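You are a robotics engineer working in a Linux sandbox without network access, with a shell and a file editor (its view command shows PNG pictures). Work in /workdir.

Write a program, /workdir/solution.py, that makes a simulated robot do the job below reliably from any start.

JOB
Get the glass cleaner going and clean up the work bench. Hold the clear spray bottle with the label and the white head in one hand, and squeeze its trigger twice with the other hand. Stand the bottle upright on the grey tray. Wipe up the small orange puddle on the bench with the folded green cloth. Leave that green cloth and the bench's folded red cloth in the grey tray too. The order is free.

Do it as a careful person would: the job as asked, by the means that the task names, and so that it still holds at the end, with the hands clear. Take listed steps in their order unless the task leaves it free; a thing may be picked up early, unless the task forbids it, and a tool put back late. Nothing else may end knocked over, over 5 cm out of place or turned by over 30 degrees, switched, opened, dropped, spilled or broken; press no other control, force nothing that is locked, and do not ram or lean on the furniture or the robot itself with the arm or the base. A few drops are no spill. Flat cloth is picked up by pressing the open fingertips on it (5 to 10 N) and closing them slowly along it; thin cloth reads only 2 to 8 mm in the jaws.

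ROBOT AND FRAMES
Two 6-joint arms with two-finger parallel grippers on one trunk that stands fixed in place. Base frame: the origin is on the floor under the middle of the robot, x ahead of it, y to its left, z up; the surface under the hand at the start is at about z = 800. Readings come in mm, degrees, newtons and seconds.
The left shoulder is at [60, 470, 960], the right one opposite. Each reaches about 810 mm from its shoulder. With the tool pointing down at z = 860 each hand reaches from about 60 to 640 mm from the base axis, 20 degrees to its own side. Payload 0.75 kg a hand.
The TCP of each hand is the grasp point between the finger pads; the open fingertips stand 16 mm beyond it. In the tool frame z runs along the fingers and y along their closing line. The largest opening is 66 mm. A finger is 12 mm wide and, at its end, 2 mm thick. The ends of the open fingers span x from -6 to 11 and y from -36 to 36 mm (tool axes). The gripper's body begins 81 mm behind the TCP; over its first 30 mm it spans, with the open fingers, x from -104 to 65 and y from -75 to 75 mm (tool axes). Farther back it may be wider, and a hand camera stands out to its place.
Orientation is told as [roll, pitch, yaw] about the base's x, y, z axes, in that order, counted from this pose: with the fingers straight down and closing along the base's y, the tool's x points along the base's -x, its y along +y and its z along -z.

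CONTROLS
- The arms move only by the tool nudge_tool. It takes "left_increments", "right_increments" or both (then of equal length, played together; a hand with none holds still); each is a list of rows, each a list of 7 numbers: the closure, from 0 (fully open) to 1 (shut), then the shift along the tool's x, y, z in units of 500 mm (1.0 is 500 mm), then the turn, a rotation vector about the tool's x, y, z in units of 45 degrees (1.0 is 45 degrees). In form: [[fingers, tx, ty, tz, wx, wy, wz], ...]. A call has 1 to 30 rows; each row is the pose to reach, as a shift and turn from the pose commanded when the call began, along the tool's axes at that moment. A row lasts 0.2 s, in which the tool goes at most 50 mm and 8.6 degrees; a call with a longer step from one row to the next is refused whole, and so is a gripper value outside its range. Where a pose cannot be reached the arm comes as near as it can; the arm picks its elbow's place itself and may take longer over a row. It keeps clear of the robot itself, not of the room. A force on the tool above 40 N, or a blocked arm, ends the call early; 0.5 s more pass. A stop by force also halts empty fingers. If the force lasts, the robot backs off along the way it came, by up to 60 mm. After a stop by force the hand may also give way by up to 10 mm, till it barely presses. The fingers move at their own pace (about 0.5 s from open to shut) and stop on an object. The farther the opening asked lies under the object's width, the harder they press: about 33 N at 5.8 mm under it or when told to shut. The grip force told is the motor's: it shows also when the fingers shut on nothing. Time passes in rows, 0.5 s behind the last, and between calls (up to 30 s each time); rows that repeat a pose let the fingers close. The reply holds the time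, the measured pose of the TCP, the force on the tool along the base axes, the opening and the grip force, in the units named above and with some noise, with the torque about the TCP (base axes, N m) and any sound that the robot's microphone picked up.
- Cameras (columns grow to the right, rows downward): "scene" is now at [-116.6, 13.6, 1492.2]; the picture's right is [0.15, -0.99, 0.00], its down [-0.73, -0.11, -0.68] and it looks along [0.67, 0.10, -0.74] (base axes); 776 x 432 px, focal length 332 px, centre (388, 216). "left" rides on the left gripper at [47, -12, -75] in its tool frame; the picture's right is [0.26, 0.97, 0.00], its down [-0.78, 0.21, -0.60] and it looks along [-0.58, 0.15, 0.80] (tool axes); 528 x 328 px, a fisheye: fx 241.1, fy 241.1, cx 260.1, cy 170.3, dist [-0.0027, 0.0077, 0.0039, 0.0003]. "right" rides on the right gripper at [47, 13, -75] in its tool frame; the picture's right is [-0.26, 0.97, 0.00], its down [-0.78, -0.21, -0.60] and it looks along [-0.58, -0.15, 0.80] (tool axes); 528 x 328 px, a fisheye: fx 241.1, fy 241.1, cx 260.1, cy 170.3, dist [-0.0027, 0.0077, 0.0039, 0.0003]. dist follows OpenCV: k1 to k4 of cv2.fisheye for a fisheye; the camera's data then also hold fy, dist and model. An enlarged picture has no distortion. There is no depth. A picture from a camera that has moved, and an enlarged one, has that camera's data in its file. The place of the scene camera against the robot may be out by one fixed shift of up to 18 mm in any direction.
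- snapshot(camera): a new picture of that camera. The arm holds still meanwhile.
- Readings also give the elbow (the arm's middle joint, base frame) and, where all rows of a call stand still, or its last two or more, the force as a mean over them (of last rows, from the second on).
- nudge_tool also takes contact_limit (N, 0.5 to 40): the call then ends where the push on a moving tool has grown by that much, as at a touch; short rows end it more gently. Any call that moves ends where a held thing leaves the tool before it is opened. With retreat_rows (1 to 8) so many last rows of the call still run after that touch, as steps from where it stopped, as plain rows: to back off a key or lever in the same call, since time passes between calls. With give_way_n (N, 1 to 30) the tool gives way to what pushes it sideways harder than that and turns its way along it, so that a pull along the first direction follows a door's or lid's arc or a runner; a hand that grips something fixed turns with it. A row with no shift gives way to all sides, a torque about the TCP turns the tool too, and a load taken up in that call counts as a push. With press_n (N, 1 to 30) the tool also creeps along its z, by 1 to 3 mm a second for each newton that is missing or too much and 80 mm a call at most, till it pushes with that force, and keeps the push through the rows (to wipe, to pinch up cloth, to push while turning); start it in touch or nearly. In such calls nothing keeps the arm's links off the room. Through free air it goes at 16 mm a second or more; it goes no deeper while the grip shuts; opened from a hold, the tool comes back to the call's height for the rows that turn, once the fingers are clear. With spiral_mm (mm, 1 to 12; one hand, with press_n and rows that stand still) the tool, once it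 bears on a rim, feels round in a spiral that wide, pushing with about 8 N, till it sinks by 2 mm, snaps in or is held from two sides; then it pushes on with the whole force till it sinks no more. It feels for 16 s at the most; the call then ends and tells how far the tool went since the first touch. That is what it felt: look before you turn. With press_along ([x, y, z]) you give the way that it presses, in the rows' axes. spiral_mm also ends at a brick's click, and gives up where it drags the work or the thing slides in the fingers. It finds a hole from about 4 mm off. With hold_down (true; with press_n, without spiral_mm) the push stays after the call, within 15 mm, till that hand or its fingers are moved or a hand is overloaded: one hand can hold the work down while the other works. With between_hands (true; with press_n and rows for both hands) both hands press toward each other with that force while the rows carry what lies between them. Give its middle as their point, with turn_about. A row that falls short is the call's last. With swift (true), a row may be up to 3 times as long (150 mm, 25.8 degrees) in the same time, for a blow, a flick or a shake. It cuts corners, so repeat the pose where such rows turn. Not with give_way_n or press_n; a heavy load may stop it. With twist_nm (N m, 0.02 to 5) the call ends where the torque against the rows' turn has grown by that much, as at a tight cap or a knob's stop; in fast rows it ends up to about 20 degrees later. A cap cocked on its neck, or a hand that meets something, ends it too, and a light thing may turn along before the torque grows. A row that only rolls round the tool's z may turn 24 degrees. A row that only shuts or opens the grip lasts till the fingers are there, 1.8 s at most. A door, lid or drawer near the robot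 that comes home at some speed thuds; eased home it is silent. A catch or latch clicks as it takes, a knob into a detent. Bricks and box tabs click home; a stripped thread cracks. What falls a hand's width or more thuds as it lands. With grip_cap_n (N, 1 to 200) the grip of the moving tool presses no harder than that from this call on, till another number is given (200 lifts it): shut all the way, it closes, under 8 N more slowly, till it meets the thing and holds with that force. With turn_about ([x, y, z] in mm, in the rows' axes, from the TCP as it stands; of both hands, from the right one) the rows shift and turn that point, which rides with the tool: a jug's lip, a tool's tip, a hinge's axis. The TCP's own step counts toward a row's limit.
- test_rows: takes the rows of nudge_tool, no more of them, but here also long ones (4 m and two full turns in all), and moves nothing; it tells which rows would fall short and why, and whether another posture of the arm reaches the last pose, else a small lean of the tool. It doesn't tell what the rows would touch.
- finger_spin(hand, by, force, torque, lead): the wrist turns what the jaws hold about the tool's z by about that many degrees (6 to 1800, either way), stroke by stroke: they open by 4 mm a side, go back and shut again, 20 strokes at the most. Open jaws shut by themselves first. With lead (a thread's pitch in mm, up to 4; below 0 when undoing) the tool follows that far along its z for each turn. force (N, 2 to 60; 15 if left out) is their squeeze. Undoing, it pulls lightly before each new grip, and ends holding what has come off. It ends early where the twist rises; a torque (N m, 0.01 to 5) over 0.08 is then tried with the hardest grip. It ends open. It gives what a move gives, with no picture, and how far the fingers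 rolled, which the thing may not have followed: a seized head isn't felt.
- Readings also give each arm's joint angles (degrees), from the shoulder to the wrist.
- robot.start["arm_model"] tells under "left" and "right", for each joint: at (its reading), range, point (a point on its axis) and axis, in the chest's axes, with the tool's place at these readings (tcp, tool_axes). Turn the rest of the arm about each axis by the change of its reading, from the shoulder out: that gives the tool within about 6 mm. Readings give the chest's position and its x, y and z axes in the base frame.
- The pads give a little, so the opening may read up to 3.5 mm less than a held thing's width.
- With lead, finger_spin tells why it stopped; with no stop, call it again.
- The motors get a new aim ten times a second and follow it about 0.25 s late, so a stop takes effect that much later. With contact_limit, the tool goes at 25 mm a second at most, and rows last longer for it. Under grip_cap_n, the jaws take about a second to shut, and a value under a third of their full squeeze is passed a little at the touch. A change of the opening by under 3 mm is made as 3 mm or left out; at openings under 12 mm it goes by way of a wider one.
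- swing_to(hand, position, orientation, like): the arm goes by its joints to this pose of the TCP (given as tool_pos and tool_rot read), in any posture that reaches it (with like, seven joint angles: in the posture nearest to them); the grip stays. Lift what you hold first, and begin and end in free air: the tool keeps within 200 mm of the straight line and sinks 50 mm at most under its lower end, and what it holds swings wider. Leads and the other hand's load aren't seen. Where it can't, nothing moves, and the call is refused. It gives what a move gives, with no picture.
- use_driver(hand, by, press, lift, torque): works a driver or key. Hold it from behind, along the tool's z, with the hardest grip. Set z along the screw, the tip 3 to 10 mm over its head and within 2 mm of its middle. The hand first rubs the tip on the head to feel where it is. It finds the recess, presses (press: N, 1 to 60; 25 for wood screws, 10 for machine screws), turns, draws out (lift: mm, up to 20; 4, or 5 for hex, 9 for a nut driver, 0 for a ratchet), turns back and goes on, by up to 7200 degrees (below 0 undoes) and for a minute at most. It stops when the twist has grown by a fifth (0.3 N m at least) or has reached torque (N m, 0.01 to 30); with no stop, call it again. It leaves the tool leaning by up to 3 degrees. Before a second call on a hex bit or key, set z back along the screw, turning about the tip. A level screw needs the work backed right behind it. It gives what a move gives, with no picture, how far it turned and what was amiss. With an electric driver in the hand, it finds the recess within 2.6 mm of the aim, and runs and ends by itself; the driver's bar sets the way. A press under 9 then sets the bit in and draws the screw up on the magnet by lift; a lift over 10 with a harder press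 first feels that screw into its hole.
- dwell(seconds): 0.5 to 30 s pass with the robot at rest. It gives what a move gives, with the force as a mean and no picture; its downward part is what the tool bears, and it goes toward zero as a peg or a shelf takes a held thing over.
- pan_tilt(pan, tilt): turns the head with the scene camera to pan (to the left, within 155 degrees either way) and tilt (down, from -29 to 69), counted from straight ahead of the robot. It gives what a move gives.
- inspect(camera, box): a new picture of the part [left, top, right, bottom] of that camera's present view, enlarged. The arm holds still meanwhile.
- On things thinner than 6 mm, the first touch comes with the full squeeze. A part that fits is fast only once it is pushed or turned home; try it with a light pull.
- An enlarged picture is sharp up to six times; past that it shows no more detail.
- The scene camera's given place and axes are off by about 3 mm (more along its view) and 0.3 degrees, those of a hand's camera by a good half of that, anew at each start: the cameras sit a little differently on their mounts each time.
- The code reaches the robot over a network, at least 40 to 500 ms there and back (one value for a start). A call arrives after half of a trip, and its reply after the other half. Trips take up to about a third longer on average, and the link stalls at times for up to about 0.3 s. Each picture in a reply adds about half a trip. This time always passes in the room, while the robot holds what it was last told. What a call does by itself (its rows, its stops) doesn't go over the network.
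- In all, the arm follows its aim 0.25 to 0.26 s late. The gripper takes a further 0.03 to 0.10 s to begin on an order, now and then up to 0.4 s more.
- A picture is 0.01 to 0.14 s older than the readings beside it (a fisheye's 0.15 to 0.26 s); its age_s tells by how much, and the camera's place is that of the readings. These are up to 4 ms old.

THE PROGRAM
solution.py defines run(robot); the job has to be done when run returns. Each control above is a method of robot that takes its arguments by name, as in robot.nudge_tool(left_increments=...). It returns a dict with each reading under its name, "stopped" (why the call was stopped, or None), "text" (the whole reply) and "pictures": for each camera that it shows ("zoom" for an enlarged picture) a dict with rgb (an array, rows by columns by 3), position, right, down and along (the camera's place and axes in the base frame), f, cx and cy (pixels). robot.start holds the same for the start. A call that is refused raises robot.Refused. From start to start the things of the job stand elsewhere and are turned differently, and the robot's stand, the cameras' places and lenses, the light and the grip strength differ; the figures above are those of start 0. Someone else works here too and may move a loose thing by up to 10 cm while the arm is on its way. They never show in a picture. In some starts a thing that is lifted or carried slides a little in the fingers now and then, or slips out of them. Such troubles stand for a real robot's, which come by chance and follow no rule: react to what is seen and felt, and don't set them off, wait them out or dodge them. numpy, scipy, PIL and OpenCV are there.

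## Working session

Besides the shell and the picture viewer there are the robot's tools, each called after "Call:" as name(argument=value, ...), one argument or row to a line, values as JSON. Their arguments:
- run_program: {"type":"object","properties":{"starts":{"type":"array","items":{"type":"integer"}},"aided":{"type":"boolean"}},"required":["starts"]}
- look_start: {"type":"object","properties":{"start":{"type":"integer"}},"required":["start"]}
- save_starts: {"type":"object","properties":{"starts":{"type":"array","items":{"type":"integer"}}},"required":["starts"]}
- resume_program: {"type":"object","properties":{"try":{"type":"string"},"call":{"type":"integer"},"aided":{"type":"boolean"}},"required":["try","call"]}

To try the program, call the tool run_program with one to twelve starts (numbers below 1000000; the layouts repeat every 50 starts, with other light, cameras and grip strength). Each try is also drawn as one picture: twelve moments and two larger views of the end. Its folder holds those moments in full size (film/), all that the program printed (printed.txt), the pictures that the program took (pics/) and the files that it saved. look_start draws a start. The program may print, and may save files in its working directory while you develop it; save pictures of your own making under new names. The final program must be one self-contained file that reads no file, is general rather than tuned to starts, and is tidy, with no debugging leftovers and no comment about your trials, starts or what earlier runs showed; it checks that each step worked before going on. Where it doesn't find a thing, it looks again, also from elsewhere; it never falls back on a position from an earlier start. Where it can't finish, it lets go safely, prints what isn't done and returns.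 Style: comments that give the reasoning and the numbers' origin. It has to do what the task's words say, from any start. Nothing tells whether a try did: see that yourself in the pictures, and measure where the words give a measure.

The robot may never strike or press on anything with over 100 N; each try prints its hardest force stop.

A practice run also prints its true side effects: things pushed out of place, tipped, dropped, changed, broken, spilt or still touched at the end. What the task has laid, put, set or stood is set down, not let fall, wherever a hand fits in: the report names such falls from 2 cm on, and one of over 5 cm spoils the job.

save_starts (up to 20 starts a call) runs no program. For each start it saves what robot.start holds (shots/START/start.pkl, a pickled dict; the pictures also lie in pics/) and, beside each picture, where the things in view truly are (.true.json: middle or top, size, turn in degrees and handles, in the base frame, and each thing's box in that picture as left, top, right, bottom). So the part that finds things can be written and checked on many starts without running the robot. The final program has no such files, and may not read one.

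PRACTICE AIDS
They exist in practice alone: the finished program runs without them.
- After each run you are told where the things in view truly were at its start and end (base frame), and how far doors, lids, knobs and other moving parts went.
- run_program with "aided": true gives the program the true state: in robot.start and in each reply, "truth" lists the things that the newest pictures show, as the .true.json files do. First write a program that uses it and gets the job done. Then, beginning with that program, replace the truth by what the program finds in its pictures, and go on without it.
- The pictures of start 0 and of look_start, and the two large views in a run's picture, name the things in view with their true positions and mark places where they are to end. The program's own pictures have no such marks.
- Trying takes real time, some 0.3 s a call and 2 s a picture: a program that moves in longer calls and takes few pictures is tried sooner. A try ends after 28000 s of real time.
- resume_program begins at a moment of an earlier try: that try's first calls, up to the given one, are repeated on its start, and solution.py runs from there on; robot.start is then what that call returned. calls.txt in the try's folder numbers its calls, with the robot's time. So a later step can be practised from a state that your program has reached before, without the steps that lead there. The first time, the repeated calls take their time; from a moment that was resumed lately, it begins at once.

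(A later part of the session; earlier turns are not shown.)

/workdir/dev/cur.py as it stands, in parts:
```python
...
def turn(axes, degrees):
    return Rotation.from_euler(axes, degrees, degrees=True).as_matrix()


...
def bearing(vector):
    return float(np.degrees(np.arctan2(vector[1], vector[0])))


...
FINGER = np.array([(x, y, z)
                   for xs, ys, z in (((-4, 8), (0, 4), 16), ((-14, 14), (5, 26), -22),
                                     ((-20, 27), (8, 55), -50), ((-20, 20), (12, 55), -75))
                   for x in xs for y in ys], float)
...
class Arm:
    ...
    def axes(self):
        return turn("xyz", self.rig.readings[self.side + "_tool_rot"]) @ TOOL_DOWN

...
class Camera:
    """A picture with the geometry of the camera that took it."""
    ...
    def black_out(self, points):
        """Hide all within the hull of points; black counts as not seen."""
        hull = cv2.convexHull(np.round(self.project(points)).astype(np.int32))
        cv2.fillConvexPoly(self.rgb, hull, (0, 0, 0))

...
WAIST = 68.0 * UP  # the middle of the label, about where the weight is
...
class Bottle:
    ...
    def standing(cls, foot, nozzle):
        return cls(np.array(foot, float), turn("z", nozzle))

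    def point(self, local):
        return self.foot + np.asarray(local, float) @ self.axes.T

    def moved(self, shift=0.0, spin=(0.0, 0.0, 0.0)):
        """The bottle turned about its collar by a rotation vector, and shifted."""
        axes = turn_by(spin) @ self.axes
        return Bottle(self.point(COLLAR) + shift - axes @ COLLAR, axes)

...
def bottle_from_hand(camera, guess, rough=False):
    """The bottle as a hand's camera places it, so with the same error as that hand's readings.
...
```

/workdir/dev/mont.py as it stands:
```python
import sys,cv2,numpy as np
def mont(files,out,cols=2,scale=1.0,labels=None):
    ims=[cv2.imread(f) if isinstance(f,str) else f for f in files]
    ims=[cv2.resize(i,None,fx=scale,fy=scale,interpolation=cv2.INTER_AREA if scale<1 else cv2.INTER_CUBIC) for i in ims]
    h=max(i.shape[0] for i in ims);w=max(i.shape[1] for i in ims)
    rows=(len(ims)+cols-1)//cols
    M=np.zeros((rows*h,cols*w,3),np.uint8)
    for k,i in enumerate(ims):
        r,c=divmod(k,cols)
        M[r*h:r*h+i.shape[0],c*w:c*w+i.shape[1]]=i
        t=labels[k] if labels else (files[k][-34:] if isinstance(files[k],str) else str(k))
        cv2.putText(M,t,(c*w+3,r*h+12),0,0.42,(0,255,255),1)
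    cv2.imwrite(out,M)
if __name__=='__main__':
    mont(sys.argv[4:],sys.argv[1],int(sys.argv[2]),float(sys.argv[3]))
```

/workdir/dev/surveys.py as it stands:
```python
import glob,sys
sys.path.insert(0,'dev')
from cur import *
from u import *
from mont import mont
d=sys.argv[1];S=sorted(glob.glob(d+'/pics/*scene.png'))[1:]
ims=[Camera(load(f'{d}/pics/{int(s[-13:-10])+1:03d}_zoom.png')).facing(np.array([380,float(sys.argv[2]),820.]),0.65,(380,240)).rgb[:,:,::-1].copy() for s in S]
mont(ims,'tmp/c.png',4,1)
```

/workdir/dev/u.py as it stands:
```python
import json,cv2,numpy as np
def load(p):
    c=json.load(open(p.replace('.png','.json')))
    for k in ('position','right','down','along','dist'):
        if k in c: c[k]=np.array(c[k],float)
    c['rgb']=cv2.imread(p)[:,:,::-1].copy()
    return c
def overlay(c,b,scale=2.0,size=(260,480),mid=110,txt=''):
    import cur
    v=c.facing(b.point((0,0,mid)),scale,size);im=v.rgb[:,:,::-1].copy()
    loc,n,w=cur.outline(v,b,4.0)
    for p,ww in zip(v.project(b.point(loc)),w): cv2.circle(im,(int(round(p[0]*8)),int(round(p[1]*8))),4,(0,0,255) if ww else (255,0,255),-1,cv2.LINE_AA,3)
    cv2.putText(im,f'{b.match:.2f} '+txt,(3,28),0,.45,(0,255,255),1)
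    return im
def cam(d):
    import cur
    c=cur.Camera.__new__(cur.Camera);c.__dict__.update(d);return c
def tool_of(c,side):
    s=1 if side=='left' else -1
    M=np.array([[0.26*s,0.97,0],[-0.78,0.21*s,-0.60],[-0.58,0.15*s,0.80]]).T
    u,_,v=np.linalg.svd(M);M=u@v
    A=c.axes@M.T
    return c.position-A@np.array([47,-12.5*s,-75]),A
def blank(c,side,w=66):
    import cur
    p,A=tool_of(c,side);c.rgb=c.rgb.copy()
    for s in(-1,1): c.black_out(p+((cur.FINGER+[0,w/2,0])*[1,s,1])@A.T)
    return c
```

View /workdir/tmp/a.png

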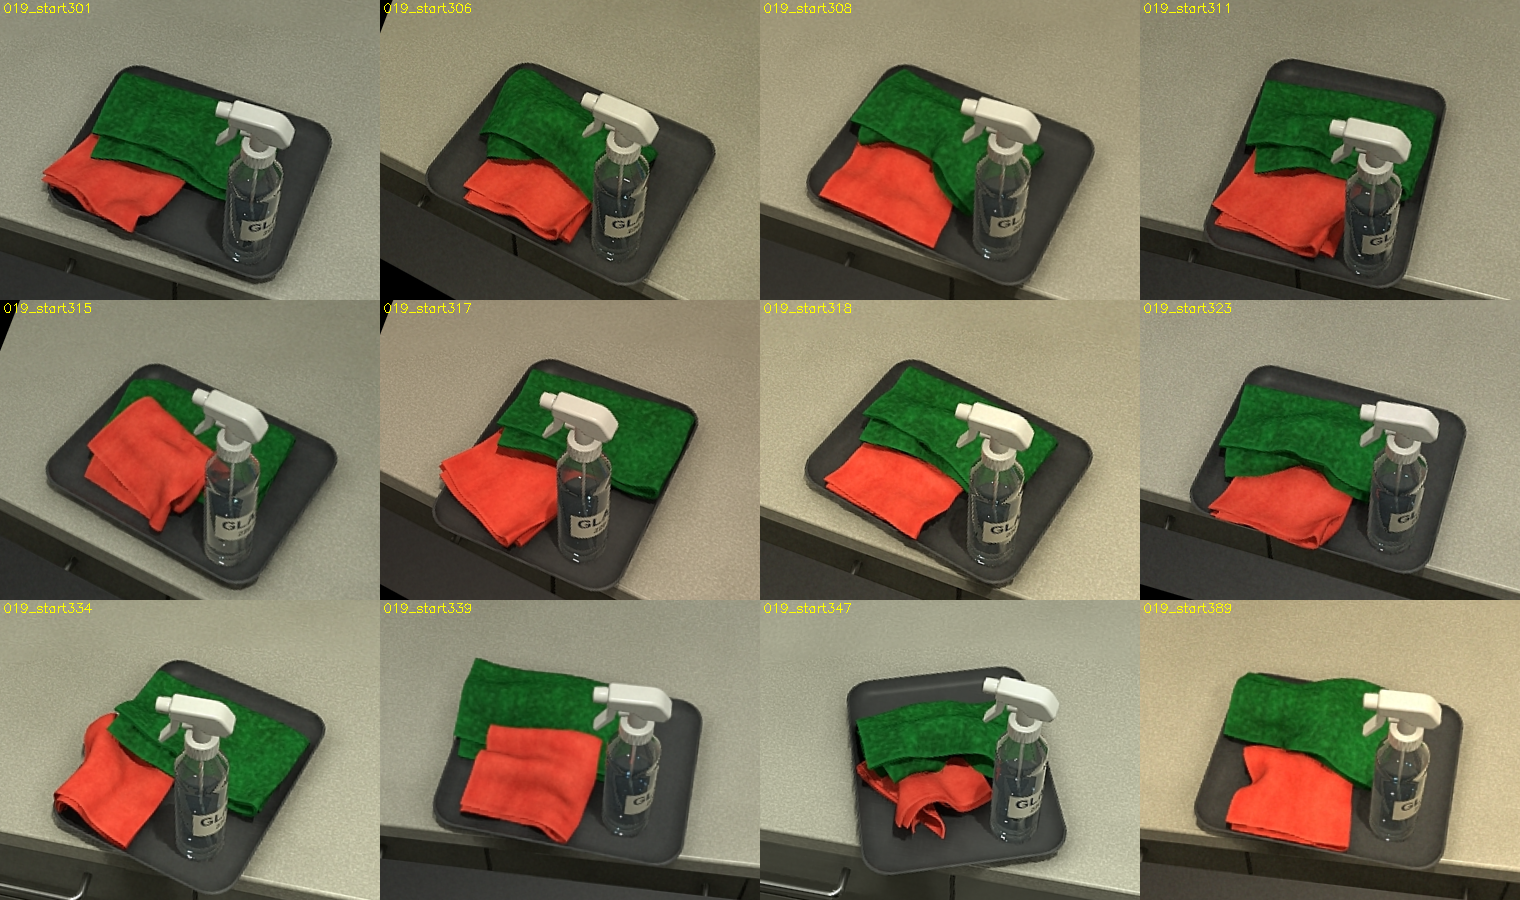

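```bash
cd /workdir && cat src/p4*.py src/p8*.py; ls runs/019_start306/pics | grep png | tr '\n' ' '
```

```text
# --------------------------------------------------------- finding the bottle
#
# The bottle is clear and its head nearly the bench's colour, so it is found by its outline.
# Its frame: origin in the middle of the foot, x toward the nozzle, z up. The sizes below are
# measured from enlarged side views.

BOTTLE_RADIUS, BOTTLE_HEIGHT = 23.6, 205.0
COLLAR = 159.0 * UP
WAIST = 68.0 * UP  # the middle of the label, about where the weight is
SURE = 0.5  # the true bottle shows 0.6 to 0.8 of its outline, chance matches 0.4 at most


def slab(half_width, *corners):
    """Points of a flat part from its (x, z) corners; its edges are rounded by about 2 mm."""
    outer = np.array(corners, float)
    inner = outer - 1.8 * unit(outer - outer.mean(0))
    return np.array([(x, side * y, z) for side in (-1, 1)
                     for y, shape in ((half_width - 1.8, outer), (half_width, inner))
                     for x, z in shape])


WHITE_PARTS = [
    rings((14.1, 151.5), (14.1, 167)),                                            # collar
    rings((8.2, 167), (8.2, 186)),                                                # stem
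    slab(8.7, (-26, 188), (-24, 183), (-20, 180), (-4, 180.5), (6, 187.5),        # head, rear
         (6, 205), (-10, 205), (-15, 203.3), (-19.5, 199.5)),
    slab(8.7, (-4, 187), (24, 190), (26.3, 193), (26.3, 203), (24, 205), (-4, 205)),  # front
    rings((6.4, 25), (6.0, 37.8))[:, ::-1] + 197.2 * UP,                          # nozzle
    slab(5.0, (17, 190), (25, 190), (26, 176), (19, 173)),                        # trigger, root
    slab(5.0, (24, 179), (35.8, 158), (34.5, 155.5), (31.5, 156), (19, 173)),     # and blade
]
GLASS_PARTS = [rings((21, 0), (BOTTLE_RADIUS, 4), (BOTTLE_RADIUS, 122), (20.5, 132), (11.2, 149))]
# The label goes round the back of the bottle; its upper and lower edges.
LABEL_EDGES = [np.array([BOTTLE_RADIUS * heading(a) + z * UP for a in range(105, 256, 15)])
               for z in (52.5, 85.5)]


@dataclass
class Bottle:
    foot: np.ndarray
    axes: np.ndarray
    match: float = 0.0  # the share of its outline that the picture showed

    @classmethod
    def standing(cls, foot, nozzle):
        return cls(np.array(foot, float), turn("z", nozzle))

    def point(self, local):
        return self.foot + np.asarray(local, float) @ self.axes.T

    def moved(self, shift=0.0, spin=(0.0, 0.0, 0.0)):
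        """The bottle turned about its collar by a rotation vector, and shifted."""
        axes = turn_by(spin) @ self.axes
        return Bottle(self.point(COLLAR) + shift - axes @ COLLAR, axes)

    @property
    def nozzle(self):
        return bearing(self.axes[:, 0])

    @property
    def tilt(self):
        return float(np.degrees(np.arccos(np.clip(self.axes[2, 2], -1, 1))))

    def balls(self):
        body = [(*self.point((0, 0, z)), 25) for z in range(20, 150, 20)]
        return np.array(body + [(*self.point((6, 0, z)), 33) for z in (165, 185)])


def edge_samples(camera, starts, ends, step):
    """Points along edges, step pixels apart, with the edges' normals in the picture."""
    way = camera.project(ends) - camera.project(starts)
    length = np.linalg.norm(way, axis=1)
    total = np.cumsum(length)
    run = np.arange(step / 2, total[-1], step)
    edge = np.searchsorted(total, run)
    share = 1 - (total[edge] - run) / length[edge]
    points = starts[edge] + share[:, None] * (ends - starts)[edge]
    return points, unit(way[edge, ::-1] * [1, -1])


def outline(camera, bottle, step):
    """The bottle's outline as points in its own frame, their normals and which are white."""
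    hulls = []
    for part in WHITE_PARTS + GLASS_PARTS:
        points = bottle.point(part)
        order = cv2.convexHull(camera.project(points).astype(np.float32), returnPoints=False)
        hulls.append(points[order[:, 0]])
    corners = [camera.project(hull) for hull in hulls]
    sides = [unit((np.roll(c, -1, 0) - c)[:, ::-1] * [1, -1]) for c in corners]
    found = []
    for index, hull in enumerate(hulls):
        # The white parts show best and tell the turn, so they are sampled more densely.
        white = index < len(WHITE_PARTS)
        points, normals = edge_samples(camera, hull, np.roll(hull, -1, 0),
                                       step if white else 2 * step)
        pixels, free = camera.project(points), np.ones(len(points), bool)
        for other in range(len(WHITE_PARTS) if white else len(hulls)):
            if other != index:
                beyond = pixels @ sides[other].T - (corners[other] * sides[other]).sum(1)
                free &= beyond.max(1) > -0.1
        found.append((points[free], normals[free], np.full(free.sum(), white)))
    for edge in map(bottle.point, LABEL_EDGES):
        points, normals = edge_samples(camera, edge[:-1], edge[1:], 2 * step)
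        outward = ((points - bottle.foot) @ bottle.axes)[:, :2] @ bottle.axes[:, :2].T
        free = (unit(outward) * unit(camera.position - points)).sum(1) > 0.2
        found.append((points[free], normals[free], np.zeros(free.sum(), bool)))
    points, normals, white = (np.concatenate(column) for column in zip(*found))
    return (points - bottle.foot) @ bottle.axes, normals, white


class Edges:
    """The edges of an upright view, for matching outlines to it."""

    def __init__(self, view):
        self.view = view
        # In the logarithm an edge is as strong in shadow as in full light.
        light = np.log(cv2.cvtColor(view.rgb, cv2.COLOR_RGB2GRAY).astype(np.float32) + 20)
        light = cv2.GaussianBlur(light, (0, 0), 0.9)
        self.seen = cv2.erode(view.rgb.any(2).astype(np.uint8), np.ones((9, 9), np.uint8))
        self.raw = np.float32(np.dstack(np.gradient(light)[::-1]) * self.seen[..., None])
        # Beyond 2 % a pixel, twice the bench's grain, all edges count nearly the same.
        self.slope = np.float32(self.raw / np.sqrt((self.raw**2).sum(2, keepdims=True) + 0.02**2))
        self.field = cv2.GaussianBlur(self._doubled(self.slope), (0, 0), 1.0)

    @staticmethod
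    def _doubled(vectors):
        """Directions at twice their angle, so that dark-to-light equals light-to-dark."""
        x, y = vectors[..., 0], vectors[..., 1]
        return np.stack([x * x - y * y, 2 * x * y], -1).astype(np.float32)

    def slide(self, bottle, reach):
        """The bottle shifted across the view, by up to reach mm, to where it matches best."""
        view = self.view
        local, normals, _ = outline(view, bottle, 2.0)
        mm = (bottle.point(COLLAR) - view.position) @ view.axes[:, 2] / view.focal
        margin = int(reach / mm)
        pixels = np.round(view.project(bottle.point(local))).astype(int)
        low, size = pixels.min(0), np.ptp(pixels, axis=0) + 1
        template = np.zeros((size[1], size[0], 2), np.float32)
        template[tuple((pixels - low).T[::-1])] = self._doubled(normals)
        crop = np.float32([[1, 0, margin - low[0]], [0, 1, margin - low[1]]])
        window = cv2.warpAffine(self.field, crop, tuple(map(int, size + 2 * margin)))
        _, best, _, at = cv2.minMaxLoc(cv2.matchTemplate(window, template, cv2.TM_CCORR))
        found = bottle.moved(view.axes[:, :2] @ (np.array(at) - margin) * mm)
        found.match = best / len(local)
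        return found

    @staticmethod
    def _across(field, pixels, normals, offsets):
        """The field's values at offsets to either side of each point of an outline."""
        places = pixels[:, None] + normals[:, None] * offsets[:, None]
        return cv2.remap(field, places.astype(np.float32), None, cv2.INTER_LINEAR)

    def fit(self, bottle, spread):
        """Pull the outline onto the nearest edges. spread: how far each of the three shifts
        and three turns is expected to change; it settles what the view leaves open."""
        view, change = self.view, np.zeros(6)
        for reach in (7, 6, 5, 4, 3, 3, 2.5, 2.5):
            now = bottle.moved(change[:3], change[3:])
            local, normals, _ = outline(view, now, 3.0)
            pixels = view.project(now.point(local))
            offsets = np.arange(-reach, reach + 0.1, 0.25)
            slope = self._across(self.raw, pixels, normals, offsets)
            along = np.abs((slope * normals[:, None]).sum(2))
            strength = along * (along / (np.linalg.norm(slope, axis=2) + 1e-6))**4
            best = (np.sqrt(strength) * np.exp(-0.5 * (offsets / reach)**2)).argmax(1)
            miss, strength = offsets[best], strength[np.arange(len(best)), best]
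            nudged = [bottle.moved(c[:3], c[3:]) for c in change + 0.1 * np.eye(6)]
            effect = np.array([((view.project(n.point(local)) - pixels) * normals).sum(1) / 0.1
                               for n in nudged]).T
            step, prior = np.zeros(6), 4 / np.square(spread)
            for _ in range(4):
                # Faint edges count less, and so do those that disagree with the others.
                stray = (miss - effect @ step) / (reach / 3)
                weight = strength / (strength + 0.015) / (1 + stray**2)
                step = np.linalg.solve(effect.T * weight @ effect + np.diag(prior),
                                       effect.T * weight @ miss - prior * change)
            change += step
        found = bottle.moved(change[:3], change[3:])
        local, normals, white = outline(view, found, 3.0)
        pixels, offsets = view.project(found.point(local)), np.array([-1.0, 0.0, 1.0])
        slope = self._across(self.slope, pixels, normals, offsets)
        agreement = (self._doubled(slope) * self._doubled(normals)[:, None]).sum(2).max(1)
        weights = np.where(white, 1.0, 0.5)
        in_view = weights @ self._across(self.seen, pixels, normals, offsets).min(1)
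        found.match = float(weights @ agreement / max(in_view, 0.5 * weights.sum()))
        return found


def match_bottle(camera, guesses, reach, spread, settle=lambda bottle: bottle, keep=4):
    """The pose that fits the picture best, searched within reach mm of each guess."""
    middle = np.mean([guess.point((0, 0, 120)) for guess in guesses], axis=0)
    size = np.array([280, 300]) + 2 * int(reach)
    coarse = Edges(camera.facing(middle, 1.0, size))
    rough = sorted((coarse.slide(guess, reach) for guess in guesses), key=lambda b: -b.match)
    fine = Edges(camera.facing(middle, 2.0, 2 * size))
    return max((fine.fit(settle(bottle), spread) for bottle in rough[:keep]), key=lambda b: b.match)


def bottle_from_hand(camera, guess, rough=False):
    """The bottle as a hand's camera places it, so with the same error as that hand's readings.

    A rough guess may be off by the errors of two arms together. The bottle looks different
    that far from the guess, so a second search starts from what the first one found.
    """
    wide = [(range(-36, 37, 12), range(-15, 16, 3), 100), (range(-24, 25, 8), range(-9, 10, 3), 25)]
    for depths, leans, reach in wide if rough else [((-8, 0, 8), (-3, 0, 3), 20)]:
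        sight = unit(guess.point(COLLAR) - camera.position)
        guesses = [guess.moved(depth * sight, lean * sight) for depth in depths for lean in leans]
        guess = match_bottle(camera, guesses, reach, np.array([10, 10, 10, 4, 4, 8.0]))
    return guess


def bottle_from_afar(camera, guesses, reach, known=UP, lean=1.5, keep=4):
    """The bottle in a scene picture. That hardly tells its distance, so its place along the
    direction known is taken from the guesses. lean: by how much it may lean sideways."""
    def settle(bottle):
        sight = bottle.point(COLLAR) - camera.position
        drift = bottle.point(WAIST) - guesses[0].point(WAIST)
        return bottle.moved(-sight * (drift @ known) / (sight @ known))

    spread = np.r_[10.1 - 10 * np.abs(known), lean, 1.5, 15]
    return match_bottle(camera, guesses, reach, spread, settle, keep)


# ------------------------------------------------------- handling the bottle

# The hand camera hangs under the fingers: a dip of 20 degrees keeps it 30 mm above the foot,
# and the bracket over the fingers 14 mm from the head.
HOLD_DIP = 20.0
# Between the back of the collar and the tip of the trigger, 49 mm apart, in the bottle's frame.
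TRIGGER = np.array([10.8, 0.0, 162.5])
SQUEEZE_DIP = 15.0


def inward(arm):
    """The sign of the azimuths that lead from this arm toward the other one."""
    return 1 if arm.side == "right" else -1


def aimed_at(bottle, point, axes, distance):
    """The tool pose so far short of a point of the bottle, with axes given in its frame."""
    axes = bottle.axes @ axes
    return bottle.point(point) - distance * axes[:, 2], axes


def close_in(arm, bottle, point, axes, distances):
    """Bring the TCP to a point of the bottle in stages, guided by the hand's camera.

    The hand is at the first of the distances. Returns the bottle as the hand last saw it.
    """
    # From behind or in front, the bottle's turn hardly shows; then the one given is kept.
    nozzle = bottle.nozzle if abs(axes[1, 2]) < 0.7 else None
    for stage, distance in enumerate(distances):
        for attempt in range(3):
            if stage or attempt:
                arm.move(*aimed_at(bottle, point, axes, distance), speed=60, within=3.5)
            camera = arm.look()
            seen = bottle_from_hand(camera, bottle, rough=distance > 90)
            if seen.match < SURE + 0.1 and distance > 30:
                seen = max(seen, bottle_from_hand(camera, seen, rough=True), key=lambda b: b.match)
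            if seen.match < SURE - 0.05:
                raise Failed(f"the {arm.side} hand does not see the bottle")
            undone = 0 if nozzle is None else nozzle - seen.nozzle
            bottle = Bottle(seen.foot, seen.axes @ turn("z", undone))
            # The open fingers pass the bottle with 8 mm to spare on each side.
            miss = (bottle.point(point) - arm.position) @ arm.axes - [0, 0, distance]
            if distance > 50 or np.abs(miss).max() < 5:
                break
    return bottle


def squeeze(arm, bottle):
    """Pinch collar and trigger together once. Returns whether the pump was worked."""
    start, sounds = arm.position, len(arm.rig.sounds)
    try:
        # The trigger gives 13 mm; the hand goes with it by half of that, so the collar stays put.
        arm.move(start - 6.5 * bottle.axes[:, 0], speed=10, grip=SHUT)
        arm.set_grip(SHUT)
        arm.move(start, speed=15, grip=OPEN)
    except Failed:
        arm.set_grip(OPEN)
    return any("click" in sound for sound in arm.rig.sounds[sounds:])


def holding_azimuths(arm, place):
    """Ways for the fingers to point at place: nearly along the arm, as a straight wrist
    cannot steer."""
    return bearing(place - SHOULDERS[arm.side]) + inward(arm) * np.array([25, 15, 40, -15, -30])


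class BottleHand:
    """A hand that takes the bottle. Its readings carry on from where the bottle was last seen."""

    def __init__(self, bench, arm):
        self.bench, self.arm = bench, arm
        self.seen, self.seen_at = bench.bottle, arm.pose
        self.at_grip = self.label_pixel = None

    @property
    def holds(self):
        return self.arm.grip == SHUT and 33 < self.arm.width < 50  # the 47 mm body gives a little

    @property
    def bottle(self):
        return self._bottle_at(*self.arm.pose)

    def _bottle_at(self, position, axes):
        axes = axes @ self.seen_at[1].T @ self.seen.axes
        return Bottle(self.seen.point(WAIST) + position - self.seen_at[0] - axes @ WAIST, axes)

    def _pose_for(self, bottle):
        return (self.seen_at[0] + bottle.point(WAIST) - self.seen.point(WAIST),
                bottle.axes @ self.seen.axes.T @ self.seen_at[1])

    def _carrying_pose(self, bottle):
        """The tool pose that has the bottle at this place, but upright and at carrying height."""
        foot = at_height(bottle.point(WAIST), BOTTLE_CARRY)
        return self._pose_for(Bottle.standing(foot, bottle.nozzle))

    def _sight(self, ground=None):
        """Find the held bottle in the scene picture, standing on the level ground or in the air.

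        It may slide or tip in the fingers, but neither changes its distance ahead by much.
        """
        if not self.holds:
            raise Failed("the bottle is not in the fingers")
        guess = self.bottle
        if ground is not None:
            guess = guess.moved((ground - guess.foot[2]) * UP)
        camera = self.bench.rig.close_up(guess.foot - 20 * UP, 70, BOTTLE_HEIGHT + 20)
        guesses = [guess.moved(spin=(lean, 0, yaw))
                   for lean in (0, -4, 4, -8, 8, -12, 12) for yaw in (0, -12, 12)]
        seen = bottle_from_afar(camera, guesses, 50, heading(0) if ground is None else UP, lean=5.0)
        self.seen, self.seen_at = seen if seen.match > SURE else guess, self.arm.pose

    def _hover(self):
        """See to it that the bottle hangs upright and at its carrying height."""
        for _ in range(3):
            self._sight()
            if abs(self.bottle.foot[2] - BOTTLE_CARRY) < 9 and self.bottle.tilt < 5:
                break
            self.arm.move(*self._carrying_pose(self.bottle), speed=60, within=4)

    def _carry(self, goals, what):
        """Carry the bottle to the first of the poses in goals that it can get to.

        Its height is checked every 100 mm: slid down, its foot would catch the tray's rim.
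        """
        self._hover()
        arm, load, waist = self.arm, self.bottle.balls(), self.bottle.point(WAIST)
        load[:, :3] = (load[:, :3] - waist) @ arm.axes
        cloths = shifted(self.bench.cloth_heaps(), arm.position - waist)
        space = Space(arm.side, arm.bend, cloths, load)
        # Cloth is soft: any way that clears it counts as ample.
        route = roomiest(((room + AMPLE - TIGHT, waypoints) for room, waypoints
                          in space.routes(arm.pose, map(self._pose_for, goals))), what)
        stations = [self._bottle_at(*pose) for pose in through(arm.pose, route, 100.0, 90.0)]
        for station in stations:
            arm.move(*self._carrying_pose(station), speed=90)
            self._hover()

    def can_take(self, azimuth):
        axes = pointing(azimuth - self.seen.nozzle, HOLD_DIP)
        space = Space(self.arm.side, -1, self.bench.cloth_heaps())
        # From in front, the bracket over the fingers would meet the nozzle.
        return (abs(wrap(azimuth - self.seen.nozzle)) < 140
                and space.room(*(aimed_at(self.seen, WAIST, axes, d) for d in (130, -25))) > 0)

    def take(self, azimuth):
        """Grip the standing bottle's waist, the fingers pointing toward azimuth, and lift it."""
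        arm, bottle = self.arm, self.seen
        axes = pointing(azimuth - bottle.nozzle, HOLD_DIP)
        point = WAIST + 4 * axes[:, 2]  # well between the pads
        arm.travel(*aimed_at(bottle, point, axes, 130), -1)
        self.bench.glance()
        if self.bench.bottle is not bottle:
            raise Failed("the bottle has been moved")
        close_in(arm, bottle, point, axes, (130, 75, 42, 0))
        arm.set_grip(SHUT, rows=4)
        self.seen_at, self.bench.bottle = arm.pose, None
        self._sight(bottle.foot[2])
        arm.move(arm.position + (BOTTLE_CARRY - bottle.foot[2]) * UP, speed=60)
        self.at_grip = arm.rig.picture(arm.side)
        self.label_pixel = self.at_grip.project(arm.position - (BOTTLE_RADIUS + 4) * arm.axes[:, 2])

    def check_grip(self):
        """The label must be within 10 mm (40 px) of where this hand's camera first saw it."""
        def label(camera, size):
            # Only the lettering counts, not the other hand's shadow on it.
            light = np.log(camera.rgb.mean(2, dtype=np.float32) + 10)
            letters = cv2.GaussianBlur(light, (0, 0), 2) - cv2.GaussianBlur(light, (0, 0), 8)
            return cv2.getRectSubPix(letters, (size, size), self.label_pixel.tolist())

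        now = label(self.arm.rig.picture(self.arm.side), 150)
        likeness = cv2.matchTemplate(now, label(self.at_grip, 70), cv2.TM_CCOEFF_NORMED).max()
        if not self.holds or likeness < 0.7:
            raise Failed("the bottle has slid in the fingers")

    def present(self, other):
        """Hold the bottle so that the other hand gets at the trigger from the robot's side.

        With the nozzle 65 degrees from straight ahead both wrists are at ease, and the spray
        goes over the bench, away from the robot. Returns that hand's axes in the bottle's frame.
        """
        axes = pointing(-90 * inward(self.arm), SQUEEZE_DIP)
        space = Space(other.side, -1, NO_BALLS)
        goals = (Bottle.standing(at_height(place, BOTTLE_CARRY), nozzle * inward(self.arm))
                 for place in np.linspace(self.bottle.foot, BETWEEN_ARMS, 8)
                 for nozzle in (65, 75, 55))
        self._carry((goal for goal in goals
                     if space.room(*(aimed_at(goal, TRIGGER, axes, d) for d in (130, -50))) > 0),
                    "bring both hands to the bottle")
        return axes

    def _goals(self, places):
        """The bottle over each of places, turned as suits the arm."""
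        lead = self.bottle.nozzle - bearing(self.arm.axes[:, 2])
        return (Bottle.standing(at_height(place, BOTTLE_CARRY), azimuth + lead)
                for place in places for azimuth in holding_azimuths(self.arm, place))

    def _lower(self, ground):
        arm = self.arm
        arm.move(arm.position - max(self.bottle.foot[2] - ground - 10, 3) * UP, speed=50)
        arm.touch_down(4)
        self._sight(ground)

    def stand_in_tray(self):
        """Stand the bottle on the tray's bare floor; it stays in the hand."""
        bench = self.bench

        def is_over(places, within):
            return np.linalg.norm(places - at_height(self.bottle.foot, 0), axis=1).min() < within

        for _ in range(4):
            bench.glance(self.bottle)
            tray = bench.tray
            places = standing_places(tray, bench.cloth_cells(), SHOULDERS[self.arm.side])
            self._carry(self._goals(places), "stand the bottle in the tray")
            bench.glance(self.bottle)
            if bench.tray is tray and is_over(places, 4):
                self._lower(TRAY_FLOOR)
                if is_over(places, 5) and self.bottle.tilt < 7:  # it would topple at about 20
                    return
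                self.arm.move(self.arm.position + 30 * UP, speed=60)
        raise Failed("the bottle does not stand well in the tray")

    def stand_on_bench(self, turned=0.0):
        """Stand the bottle where both hands reach it, turned by as much of an angle as can be."""
        places = self.bench.free_places(BETWEEN_ARMS)
        goals = (Bottle.standing(at_height(place, BOTTLE_CARRY), self.bottle.nozzle + angle)
                 for angle in np.linspace(turned, 0, 8) for place in places[:5])
        self._carry(itertools.chain(goals, self._goals(places)), "stand the bottle on the bench")
        self._lower(BENCH)

000_left.png 000_right.png 000_scene.png 009_scene.png 010_zoom.png 011_zoom.png 015_zoom.png 016_right.png 019_zoom.png 020_right.png 029_zoom.png 037_zoom.png 047_scene.png 048_zoom.png 049_zoom.png 053_zoom.png 054_left.png 057_zoom.png 058_left.png 067_zoom.png 071_zoom.png 086_scene.png 087_zoom.png 088_zoom.png 092_zoom.png 093_left.png 095_zoom.png 096_left.png 106_zoom.png 109_zoom.png 122_scene.png 123_zoom.png 124_zoom.png 128_zoom.png 129_right.png 131_right.png 133_right.png 136_right.png 143_scene.png 144_zoom.png 145_zoom.png 148_zoom.png 149_right.png 152_right.png 154_right.png 156_right.png 158_zoom.png 161_right.png 162_zoom.png 164_zoom.png 167_right.png 168_left.png 171_left.png 173_left.png 174_left.png 177_left.png 179_left.png 180_right.png 184_left.png 185_right.png 194_zoom.png 195_zoom.png 198_zoom.png 200_zoom.png 202_zoom.png 203_zoom.png 207_zoom.png 215_scene.png 216_zoom.png 217_zoom.png 
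```

```bash
cd /workdir && python3 - <<'EOF'
from PIL import Image
d='runs/019_start306/pics/'
n=['129','131','133','136','149','152','154','156']
im=Image.new('RGB',(4*396,2*246))
for i,k in enumerate(n): im.paste(Image.open(d+k+'_right.png').resize((396,246)),(i%4*396,i//4*246))
im.save('tmp/d.png')
EOF
python3 dev/surveys.py runs/019_start315 -20; sed -n 126,142p runs/019_start306/calls.txt | cut -c1-200
```

```text
126 208.4 s snapshot
127 210.1 s nudge_tool
128 210.3 s snapshot
129 212.2 s nudge_tool
130 212.4 s snapshot
131 214.4 s nudge_tool
132 214.5 s inspect
133 216.5 s nudge_tool
134 216.7 s snapshot
135 216.9 s inspect
136 218.9 s nudge_tool
137 219.0 s inspect
138 222.8 s swing_to
139 224.5 s nudge_tool
140 224.6 s snapshot
141 224.8 s snapshot
142 228.4 s nudge_tool
```

View /workdir/tmp/d.png

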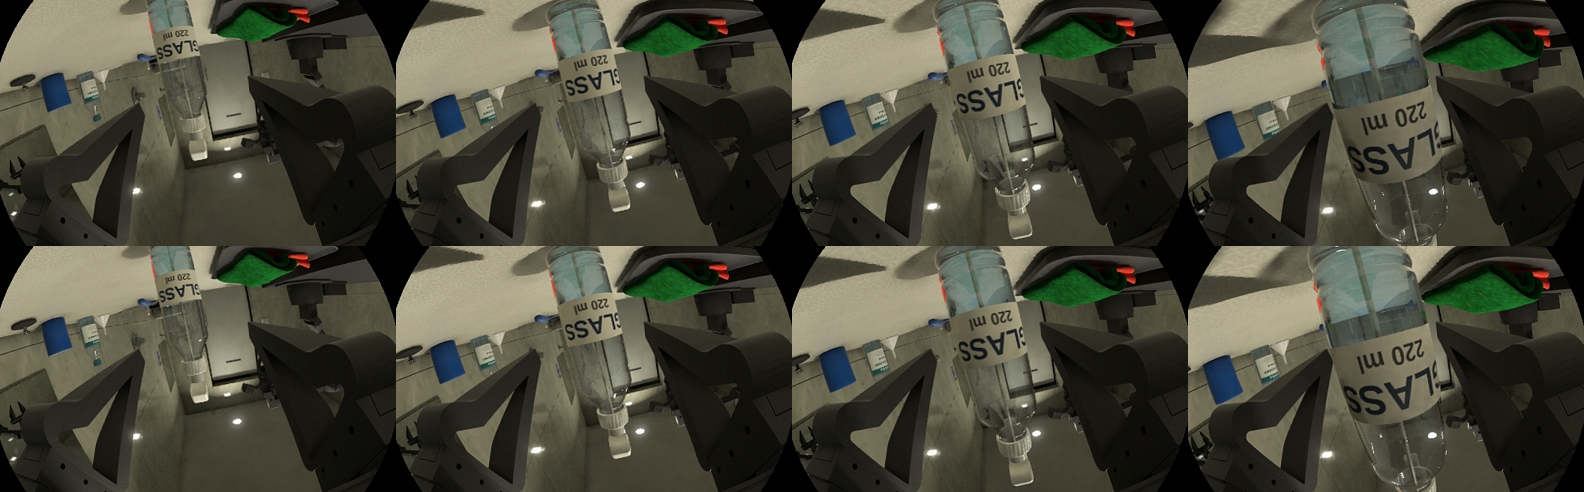

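View /workdir/tmp/c.png

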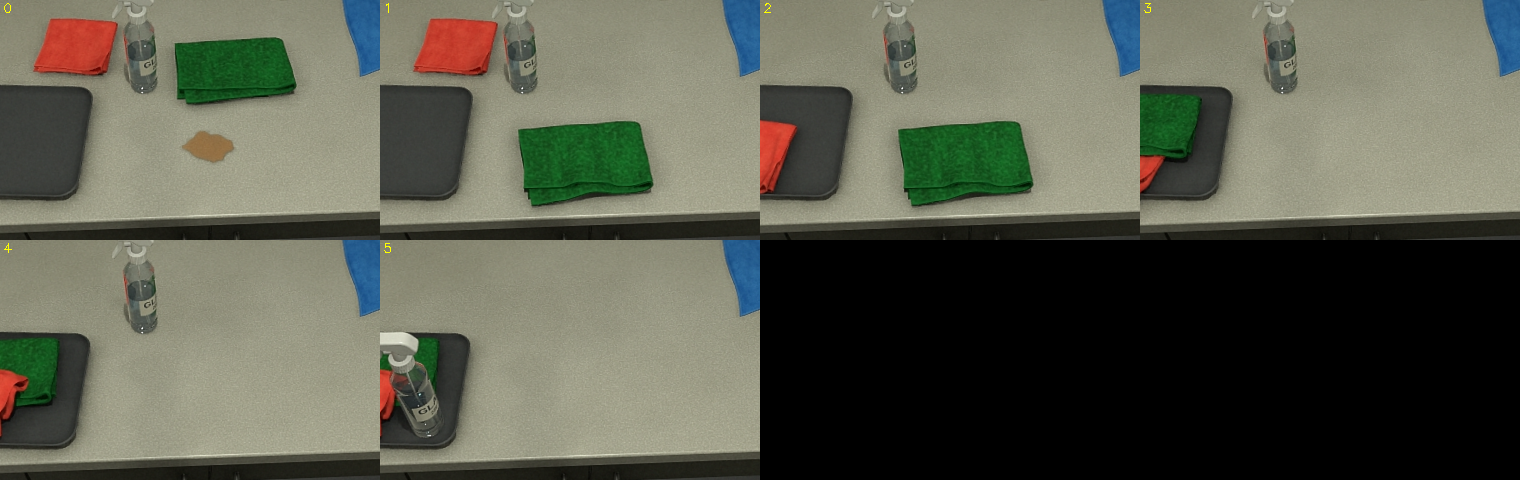

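```bash
cd /workdir && cat src/p3*.py && sed -n 1,25p dev/verify.py && cat runs/019_start306/pics/136_right.json | head -c 900; nproc
```

```text
# ------------------------------------------------------------------- cameras

class Camera:
    """A picture with the geometry of the camera that took it."""

    def __init__(self, data):
        self.rgb = np.array(data["rgb"], np.uint8, order="C")
        self.position = np.array(data["position"], float)
        self.axes = np.array([data["right"], data["down"], data["along"]], float).T
        self.focal = float(data["f"])
        self.centre = np.array([data["cx"], data["cy"]], float)
        self.fisheye = data.get("dist") if data.get("model") == "fisheye" else None

    def project(self, points):
        local = (points - self.position) @ self.axes
        if self.fisheye is None:
            return self.centre + self.focal * local[..., :2] / np.maximum(local[..., 2:], 1.0)
        angle = np.arctan2(np.linalg.norm(local[..., :2], axis=-1), local[..., 2])
        radius = angle * np.polyval([*self.fisheye[::-1], 1.0], angle**2)
        return self.centre + self.focal * radius[..., None] * unit(local[..., :2])

    def colours(self, points):
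        """The picture's colour at a grid of points; black outside the picture."""
        return cv2.remap(self.rgb, self.project(points).astype(np.float32), None, cv2.INTER_LINEAR)

    def black_out(self, points):
        """Hide all within the hull of points; black counts as not seen."""
        hull = cv2.convexHull(np.round(self.project(points)).astype(np.int32))
        cv2.fillConvexPoly(self.rgb, hull, (0, 0, 0))

    def black_out_balls(self, balls):
        depths = (balls[:, :3] - self.position) @ self.axes[:, 2]
        for pixel, radius in zip(self.project(balls[:, :3]), self.focal * balls[:, 3] / depths):
            if 0 < radius < 2 * self.focal:
                cv2.circle(self.rgb, tuple(map(int, pixel)), int(radius), (0, 0, 0), -1)

    def facing(self, point, scale, size):
        """The picture redrawn upright and undistorted about point, scale pixels to the mm there."""
        along = unit(point - self.position)
        right = unit(np.cross(along, UP))
        down = np.cross(along, right)
        x, y = np.meshgrid(*(np.arange(n) - n // 2 for n in size))
        grid = point + (x[..., None] * right + y[..., None] * down) / scale
        return Camera({"rgb": self.colours(grid), "position": self.position, "right": right,
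                       "down": down, "along": along, "cx": size[0] // 2, "cy": size[1] // 2,
                       "f": scale * np.linalg.norm(point - self.position)})

import sys,glob; sys.path.insert(0,'dev')
from cur import *
from u import *
from mont import mont
ims=[];lab=[];P=[];PL=[]
for d in sys.argv[1:]:
    F=sorted(glob.glob(d+'/pics/*zoom.png'))
    a=Camera(load(F[0]));b=[z for z in (Camera(load(f)) for f in F[-3:]) if z.focal<900][-1]
    va,vb=BenchView(a),BenchView(b);p=va.puddle();T=vb.tray(vb.top(),was=va.tray(va.top()))
    ring=(distance_to(p.mask)>10)&(distance_to(p.mask)<25)
    rel=lambda v:(v.tone[p.mask].mean(0)/np.median(v.tone[ring],axis=0)).round(3)
    out={c:int((T.inset(vb.cloth(c,BENCH+20).points)<0).sum()*4) for c in('green','red')}
    print(d[5:],'puddle',p.middle[:2].round(),int(p.mask.sum()*4),'mm2 tone',rel(va),'->',rel(vb),'orange left',int((vb.orange(1.07)&(distance_to(p.mask)<40)).sum()*4),'over rim mm2',out)
    for c in (a,b): P.append(c.facing(at_height(p.middle,800),1.1,(190,150)).rgb[:,:,::-1].copy());PL.append(d[9:]+(' before' if c is a else ' end'))
    ims.append(b.facing(at_height(T.middle,840),1.0,(380,300)).rgb[:,:,::-1].copy());lab.append(d[5:])
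mont(ims,'tmp/a.png',4,1,lab);mont(P,'tmp/b.png',8,1,PL)
{"position": [482.5, 18.7, 839.0], "right": [-0.9617, 0.0448, 0.2702], "down": [0.2521, -0.2412, 0.9371], "along": [0.1071, 0.9694, 0.2207], "f": 241.1, "cx": 260.1, "cy": 170.3, "fy": 241.1, "dist": [-0.0027, 0.0077, 0.0039, 0.0003], "model": "fisheye", "age_s": 0.219}2
```

```bash
cd /workdir && cat > dev/lastview.py <<'EOF'
import sys,glob; sys.path.insert(0,'dev')
from cur import *
from u import *
C=np.array([[-0.26,0.97,0],[-0.78,-0.21,-0.60],[-0.58,-0.15,0.80]]).T
U_,_,V_=np.linalg.svd(C);C=U_@V_
def cam(f):
    c=Camera(load(f)); ax=c.axes@C.T; p=c.position-ax@[47,13,-75]
    for s in(-1,1): c.black_out(p+((FINGER+[0,33,0])*[1,s,1])@ax.T)
    return c,p,ax
for d in sys.argv[1:]:
    F=sorted(glob.glob(d+'/pics/*.png')); out=[]; b=None
    for f,g in zip(F,F[1:]+['']):
        if not f.endswith('right.png'): continue
        c,p,ax=cam(f)
        if ax[2,2]<-0.7: continue
        if b is None:
            b=Bottle.standing(p+126*ax[:,2]-WAIST,bearing(ax[:,2])-5); n=b.nozzle; s=bottle_from_hand(c,b,True)
        else: s=bottle_from_hand(c,b)
        step=np.linalg.norm(s.point(WAIST)-b.point(WAIST))
        b=Bottle(s.foot,s.axes@turn('z',n-s.nozzle)); out.append('%.2f'%s.match)
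        if not g.endswith('right.png'): break
    print(d[5:],*out,'last moved %.1f'%step,((b.point(WAIST)-p)@ax).round(1),flush=True)
EOF
timeout 560 python3 dev/lastview.py runs/019_* runs/016_* runs/015_* runs/014_*
```

```text
019_start301 0.73 0.77 0.76 0.67 last moved 3.8 [-2.3  4.1 -5.3]
019_start306 0.69 0.75 0.78 0.69 last moved 2.8 [-4.3  2.3 -3. ]
019_start308 0.71 0.74 0.76 0.68 last moved 1.0 [-2.4 -1.5 -5.1]
019_start311 0.69 0.73 0.72 0.70 last moved 1.7 [-1.9  1.  -2.9]
019_start315 0.61 0.72 0.77 0.68 last moved 1.1 [ 1.9 -1.2 -3.8]
019_start317 0.68 0.75 0.78 0.69 last moved 1.2 [ 0.3  0.5 -3.7]
019_start318 0.66 0.76 0.71 0.64 last moved 2.5 [-1.3  1.7 -4.4]
019_start323 0.65 0.71 0.74 0.63 last moved 2.0 [ 0.6 -0.2 -4.9]
019_start334 0.74 0.78 0.77 0.63 last moved 5.8 [-5.7 -0.9 -4.6]
019_start339 0.70 0.75 0.76 0.74 last moved 1.4 [-3.3  1.5 -3.8]
019_start347 0.63 0.71 0.73 0.68 last moved 1.1 [-1.2  1.1 -3. ]
019_start389 0.70 0.75 0.76 0.72 last moved 1.4 [-0.1  0.6 -4.1]
016_start139 0.71 0.74 0.73 0.70 last moved 1.7 [ 0.6  0.  -3.1]
016_start189 0.69 0.71 0.71 0.67 last moved 1.9 [ 0.6  1.9 -3.7]
016_start44 0.64 0.71 0.72 0.64 last moved 3.1 [ 0.1 -0.6 -4.1]
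016_start45 0.62 0.67 0.72 0.67 last moved 1.2 [-1.3  1.4 -4.7]
016_start46 0.65 0.72 0.75 0.65 last moved 1.0 [-1.1  0.6 -4.4]
016_start47 0.70 0.74 0.80 0.70 last moved 0.5 [-2.   0.6 -4. ]
016_start48 0.65 0.72 0.76 0.69 last moved 1.1 [-0.4 -1.1 -3.1]
016_start49 0.59 0.72 0.78 0.72 last moved 2.5 [-1.8 -1.6 -3.4]
016_start76 0.60 0.74 0.77 0.66 last moved 1.0 [-0.2  0.3 -5.2]
016_start84 0.63 0.74 0.80 0.70 last moved 1.7 [-2.  -0.8 -4.5]
016_start89 0.71 0.74 0.72 0.70 last moved 1.5 [ 0.4  0.7 -3.9]
016_start90 0.62 0.74 0.75 0.66 last moved 1.4 [-0.  -0.  -5.3]
015_start32 0.65 0.76 0.77 0.71 last moved 1.6 [-1.6  0.9 -4.6]
015_start33 0.63 0.73 0.78 0.69 last moved 1.1 [-1.1 -0.9 -4.3]
015_start34 0.71 0.76 0.75 0.71 last moved 1.9 [-3.  -1.  -4.2]
015_start35 0.69 0.73 0.78 0.70 last moved 1.2 [-3.6 -0.9 -4.8]
015_start36 0.68 0.73 0.75 0.68 last moved 1.1 [-1.8 -1.4 -4.4]
015_start37 0.63 0.72 0.78 0.68 last moved 0.2 [-1.  -0.4 -3.9]
015_start38 0.66 0.75 0.75 0.70 last moved 0.7 [-1.7 -0.1 -4.4]
015_start39 0.67 0.74 0.74 0.71 last moved 1.4 [-0.5  0.4 -3.4]
015_start40 0.71 0.74 0.74 0.70 last moved 1.2 [-0.8  1.4 -2.6]
015_start41 0.65 0.74 0.75 0.72 last moved 1.3 [-3.1  0.8 -3.5]
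015_start42 0.68 0.75 0.72 0.62 last moved 6.4 [-7.2  1.4 -4.9]
015_start43 0.61 0.74 0.77 0.67 last moved 1.4 [-0.3  0.7 -3.8]
014_start20 0.62 0.75 0.79 0.73 last moved 1.6 [-3.7 -0.3 -1.7]
014_start21 0.67 0.67 0.73 0.64 last moved 0.9 [-1.3 -0.2 -4.8]
014_start22 0.66 0.69 0.75 0.68 last moved 0.7 [ 0.3 -0.4 -3.8]
014_start23 0.70 0.74 0.76 0.71 last moved 1.7 [ 1.8 -0.9 -1.5]
014_start24 0.65 0.75 0.78 0.70 last moved 0.8 [-2.5 -1.4 -3.2]
014_start25 0.63 0.74 0.79 0.68 last moved 0.5 [-3.6 -0.3 -4.6]
014_start26 0.64 0.72 0.77 0.70 last moved 0.8 [-0.   0.1 -3.3]
014_start27 0.67 0.74 0.75 0.67 last moved 1.2 [-1.5 -1.1 -4.3]
014_start28 0.64 0.72 0.79 0.66 last moved 2.9 [-2.  -3.5 -4.3]
014_start29 0.61 0.70 0.76 0.70 last moved 1.3 [-1.7 -0.9 -2.5]
014_start30 0.61 0.74 0.71 0.71 last moved 1.5 [-2.7  0.9 -2.3]
014_start31 0.76 0.73 0.78 0.70 last moved 1.7 [-0.4 -1.7 -2.7]
```

```bash
cd /workdir && cat > dev/lastview2.py <<'EOF'
import sys,glob; sys.path.insert(0,'dev')
from cur import *
from u import *
C=np.array([[-0.26,0.97,0],[-0.78,-0.21,-0.60],[-0.58,-0.15,0.80]]).T
U_,_,V_=np.linalg.svd(C);C=U_@V_
rng=np.random.default_rng(0)
def cam(f):
    c=Camera(load(f)); ax=c.axes@C.T; p=c.position-ax@[47,13,-75]
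    for s in(-1,1): c.black_out(p+((FINGER+[0,33,0])*[1,s,1])@ax.T)
    return c,p,ax
for d in sys.argv[2:]:
    F=sorted(glob.glob(d+'/pics/*.png')); b=None
    for f,g in zip(F,F[1:]+['']):
        if not f.endswith('right.png'): continue
        c,p,ax=cam(f)
        if ax[2,2]<-0.7: continue
        if b is None:
            b=Bottle.standing(p+126*ax[:,2]-WAIST,bearing(ax[:,2])-5); n=b.nozzle; s=bottle_from_hand(c,b,True)
        else: s=bottle_from_hand(c,b)
        if not g.endswith('right.png'): break
        b=Bottle(s.foot,s.axes@turn('z',n-s.nozzle))
    R=[]
    for k in range(int(sys.argv[1])):
        t=bottle_from_hand(c,b.moved(rng.normal(0,1.5,3),rng.normal(0,1,3)*[1,1,3]))
        R.append(np.r_[t.match,(t.point(WAIST)-s.point(WAIST))@ax])
    R=np.array(R); bad=np.abs(R[:,1:]).max(1)>4
    print(d[5:],'median %.2f'%np.median(R[:,0]),'rejected',(R[:,0]<0.45).sum(),'off',bad.sum(),R[bad|(R[:,0]<0.45)][:4].round(2).tolist(),flush=True)
EOF
timeout 560 python3 dev/lastview2.py 40 runs/019_* runs/015_start42 runs/014_start28
```

```text
019_start301 median 0.65 rejected 1 off 13 [[0.5, -5.51, 1.58, 8.09], [0.51, -1.59, 0.97, 5.51], [0.56, -16.86, 0.34, -3.85], [0.49, -12.39, 1.47, -4.7]]
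019_start306 median 0.66 rejected 4 off 20 [[0.62, -4.69, -0.13, 0.26], [0.61, -4.27, -0.06, -0.23], [0.42, -4.12, 1.52, 10.67], [0.59, -5.56, 0.06, 1.34]]
019_start308 median 0.66 rejected 0 off 3 [[0.62, -4.61, -0.03, -0.01], [0.62, -5.61, 0.1, 1.28], [0.56, -6.0, -0.67, 1.71]]
019_start311 median 0.66 rejected 4 off 4 [[0.38, 2.82, -4.55, 11.52], [0.39, 5.21, -2.34, 8.37], [0.38, 1.97, -4.36, 12.13], [0.38, 2.24, -4.27, 12.02]]
019_start315 median 0.65 rejected 9 off 11 [[0.44, -4.26, -6.56, 12.49], [0.44, -5.1, -5.61, 10.33], [0.41, -4.85, -5.01, 9.45], [0.62, -4.67, -0.13, 0.09]]
019_start317 median 0.67 rejected 7 off 12 [[0.44, 2.64, -5.77, 14.03], [0.42, -0.3, -6.79, 14.98], [0.44, -5.0, -6.41, 14.14], [0.37, -0.94, -6.68, 15.77]]
019_start318 median 0.63 rejected 6 off 9 [[0.4, 2.88, -3.63, 11.74], [0.59, -5.62, -0.08, 1.49], [0.41, 1.89, 2.78, -1.97], [0.47, -3.05, -4.38, 10.05]]
019_start323 median 0.61 rejected 3 off 8 [[0.49, -9.87, -3.53, 5.48], [0.44, -4.72, -5.87, 12.07], [0.4, 0.66, -6.09, 14.34], [0.47, -0.72, -2.62, 6.69]]
019_start334 median 0.65 rejected 2 off 3 [[0.41, 6.65, -5.32, 13.41], [0.62, 4.78, 0.03, 0.65], [0.38, -2.28, -8.16, 16.3]]
019_start339 median 0.73 rejected 0 off 7 [[0.59, -4.38, -0.02, -0.4], [0.62, -4.42, -0.02, -0.31], [0.61, -4.41, -0.03, -0.29], [0.6, -4.36, -0.03, -0.25]]
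019_start347 median 0.68 rejected 2 off 10 [[0.53, -4.8, -0.11, 0.34], [0.58, -4.37, -0.03, -0.2], [0.59, -4.48, -0.01, -0.03], [0.58, -4.36, -0.04, -0.21]]
019_start389 median 0.70 rejected 0 off 7 [[0.47, -4.67, -5.87, 13.44], [0.48, -4.69, -5.85, 13.47], [0.55, -6.79, -1.53, 3.01], [0.61, -4.63, -0.08, 0.02]]
015_start42 median 0.69 rejected 0 off 26 [[0.72, 4.95, -0.15, -0.4], [0.66, 5.01, -0.07, -0.64], [0.7, 4.37, -0.02, 0.47], [0.69, 4.96, -0.15, -0.36]]
014_start28 median 0.65 rejected 5 off 11 [[0.64, -4.72, -0.01, 0.24], [0.64, -4.75, -0.03, 0.24], [0.45, -1.71, -3.25, 7.47], [0.58, -5.46, 0.66, 7.7]]
```

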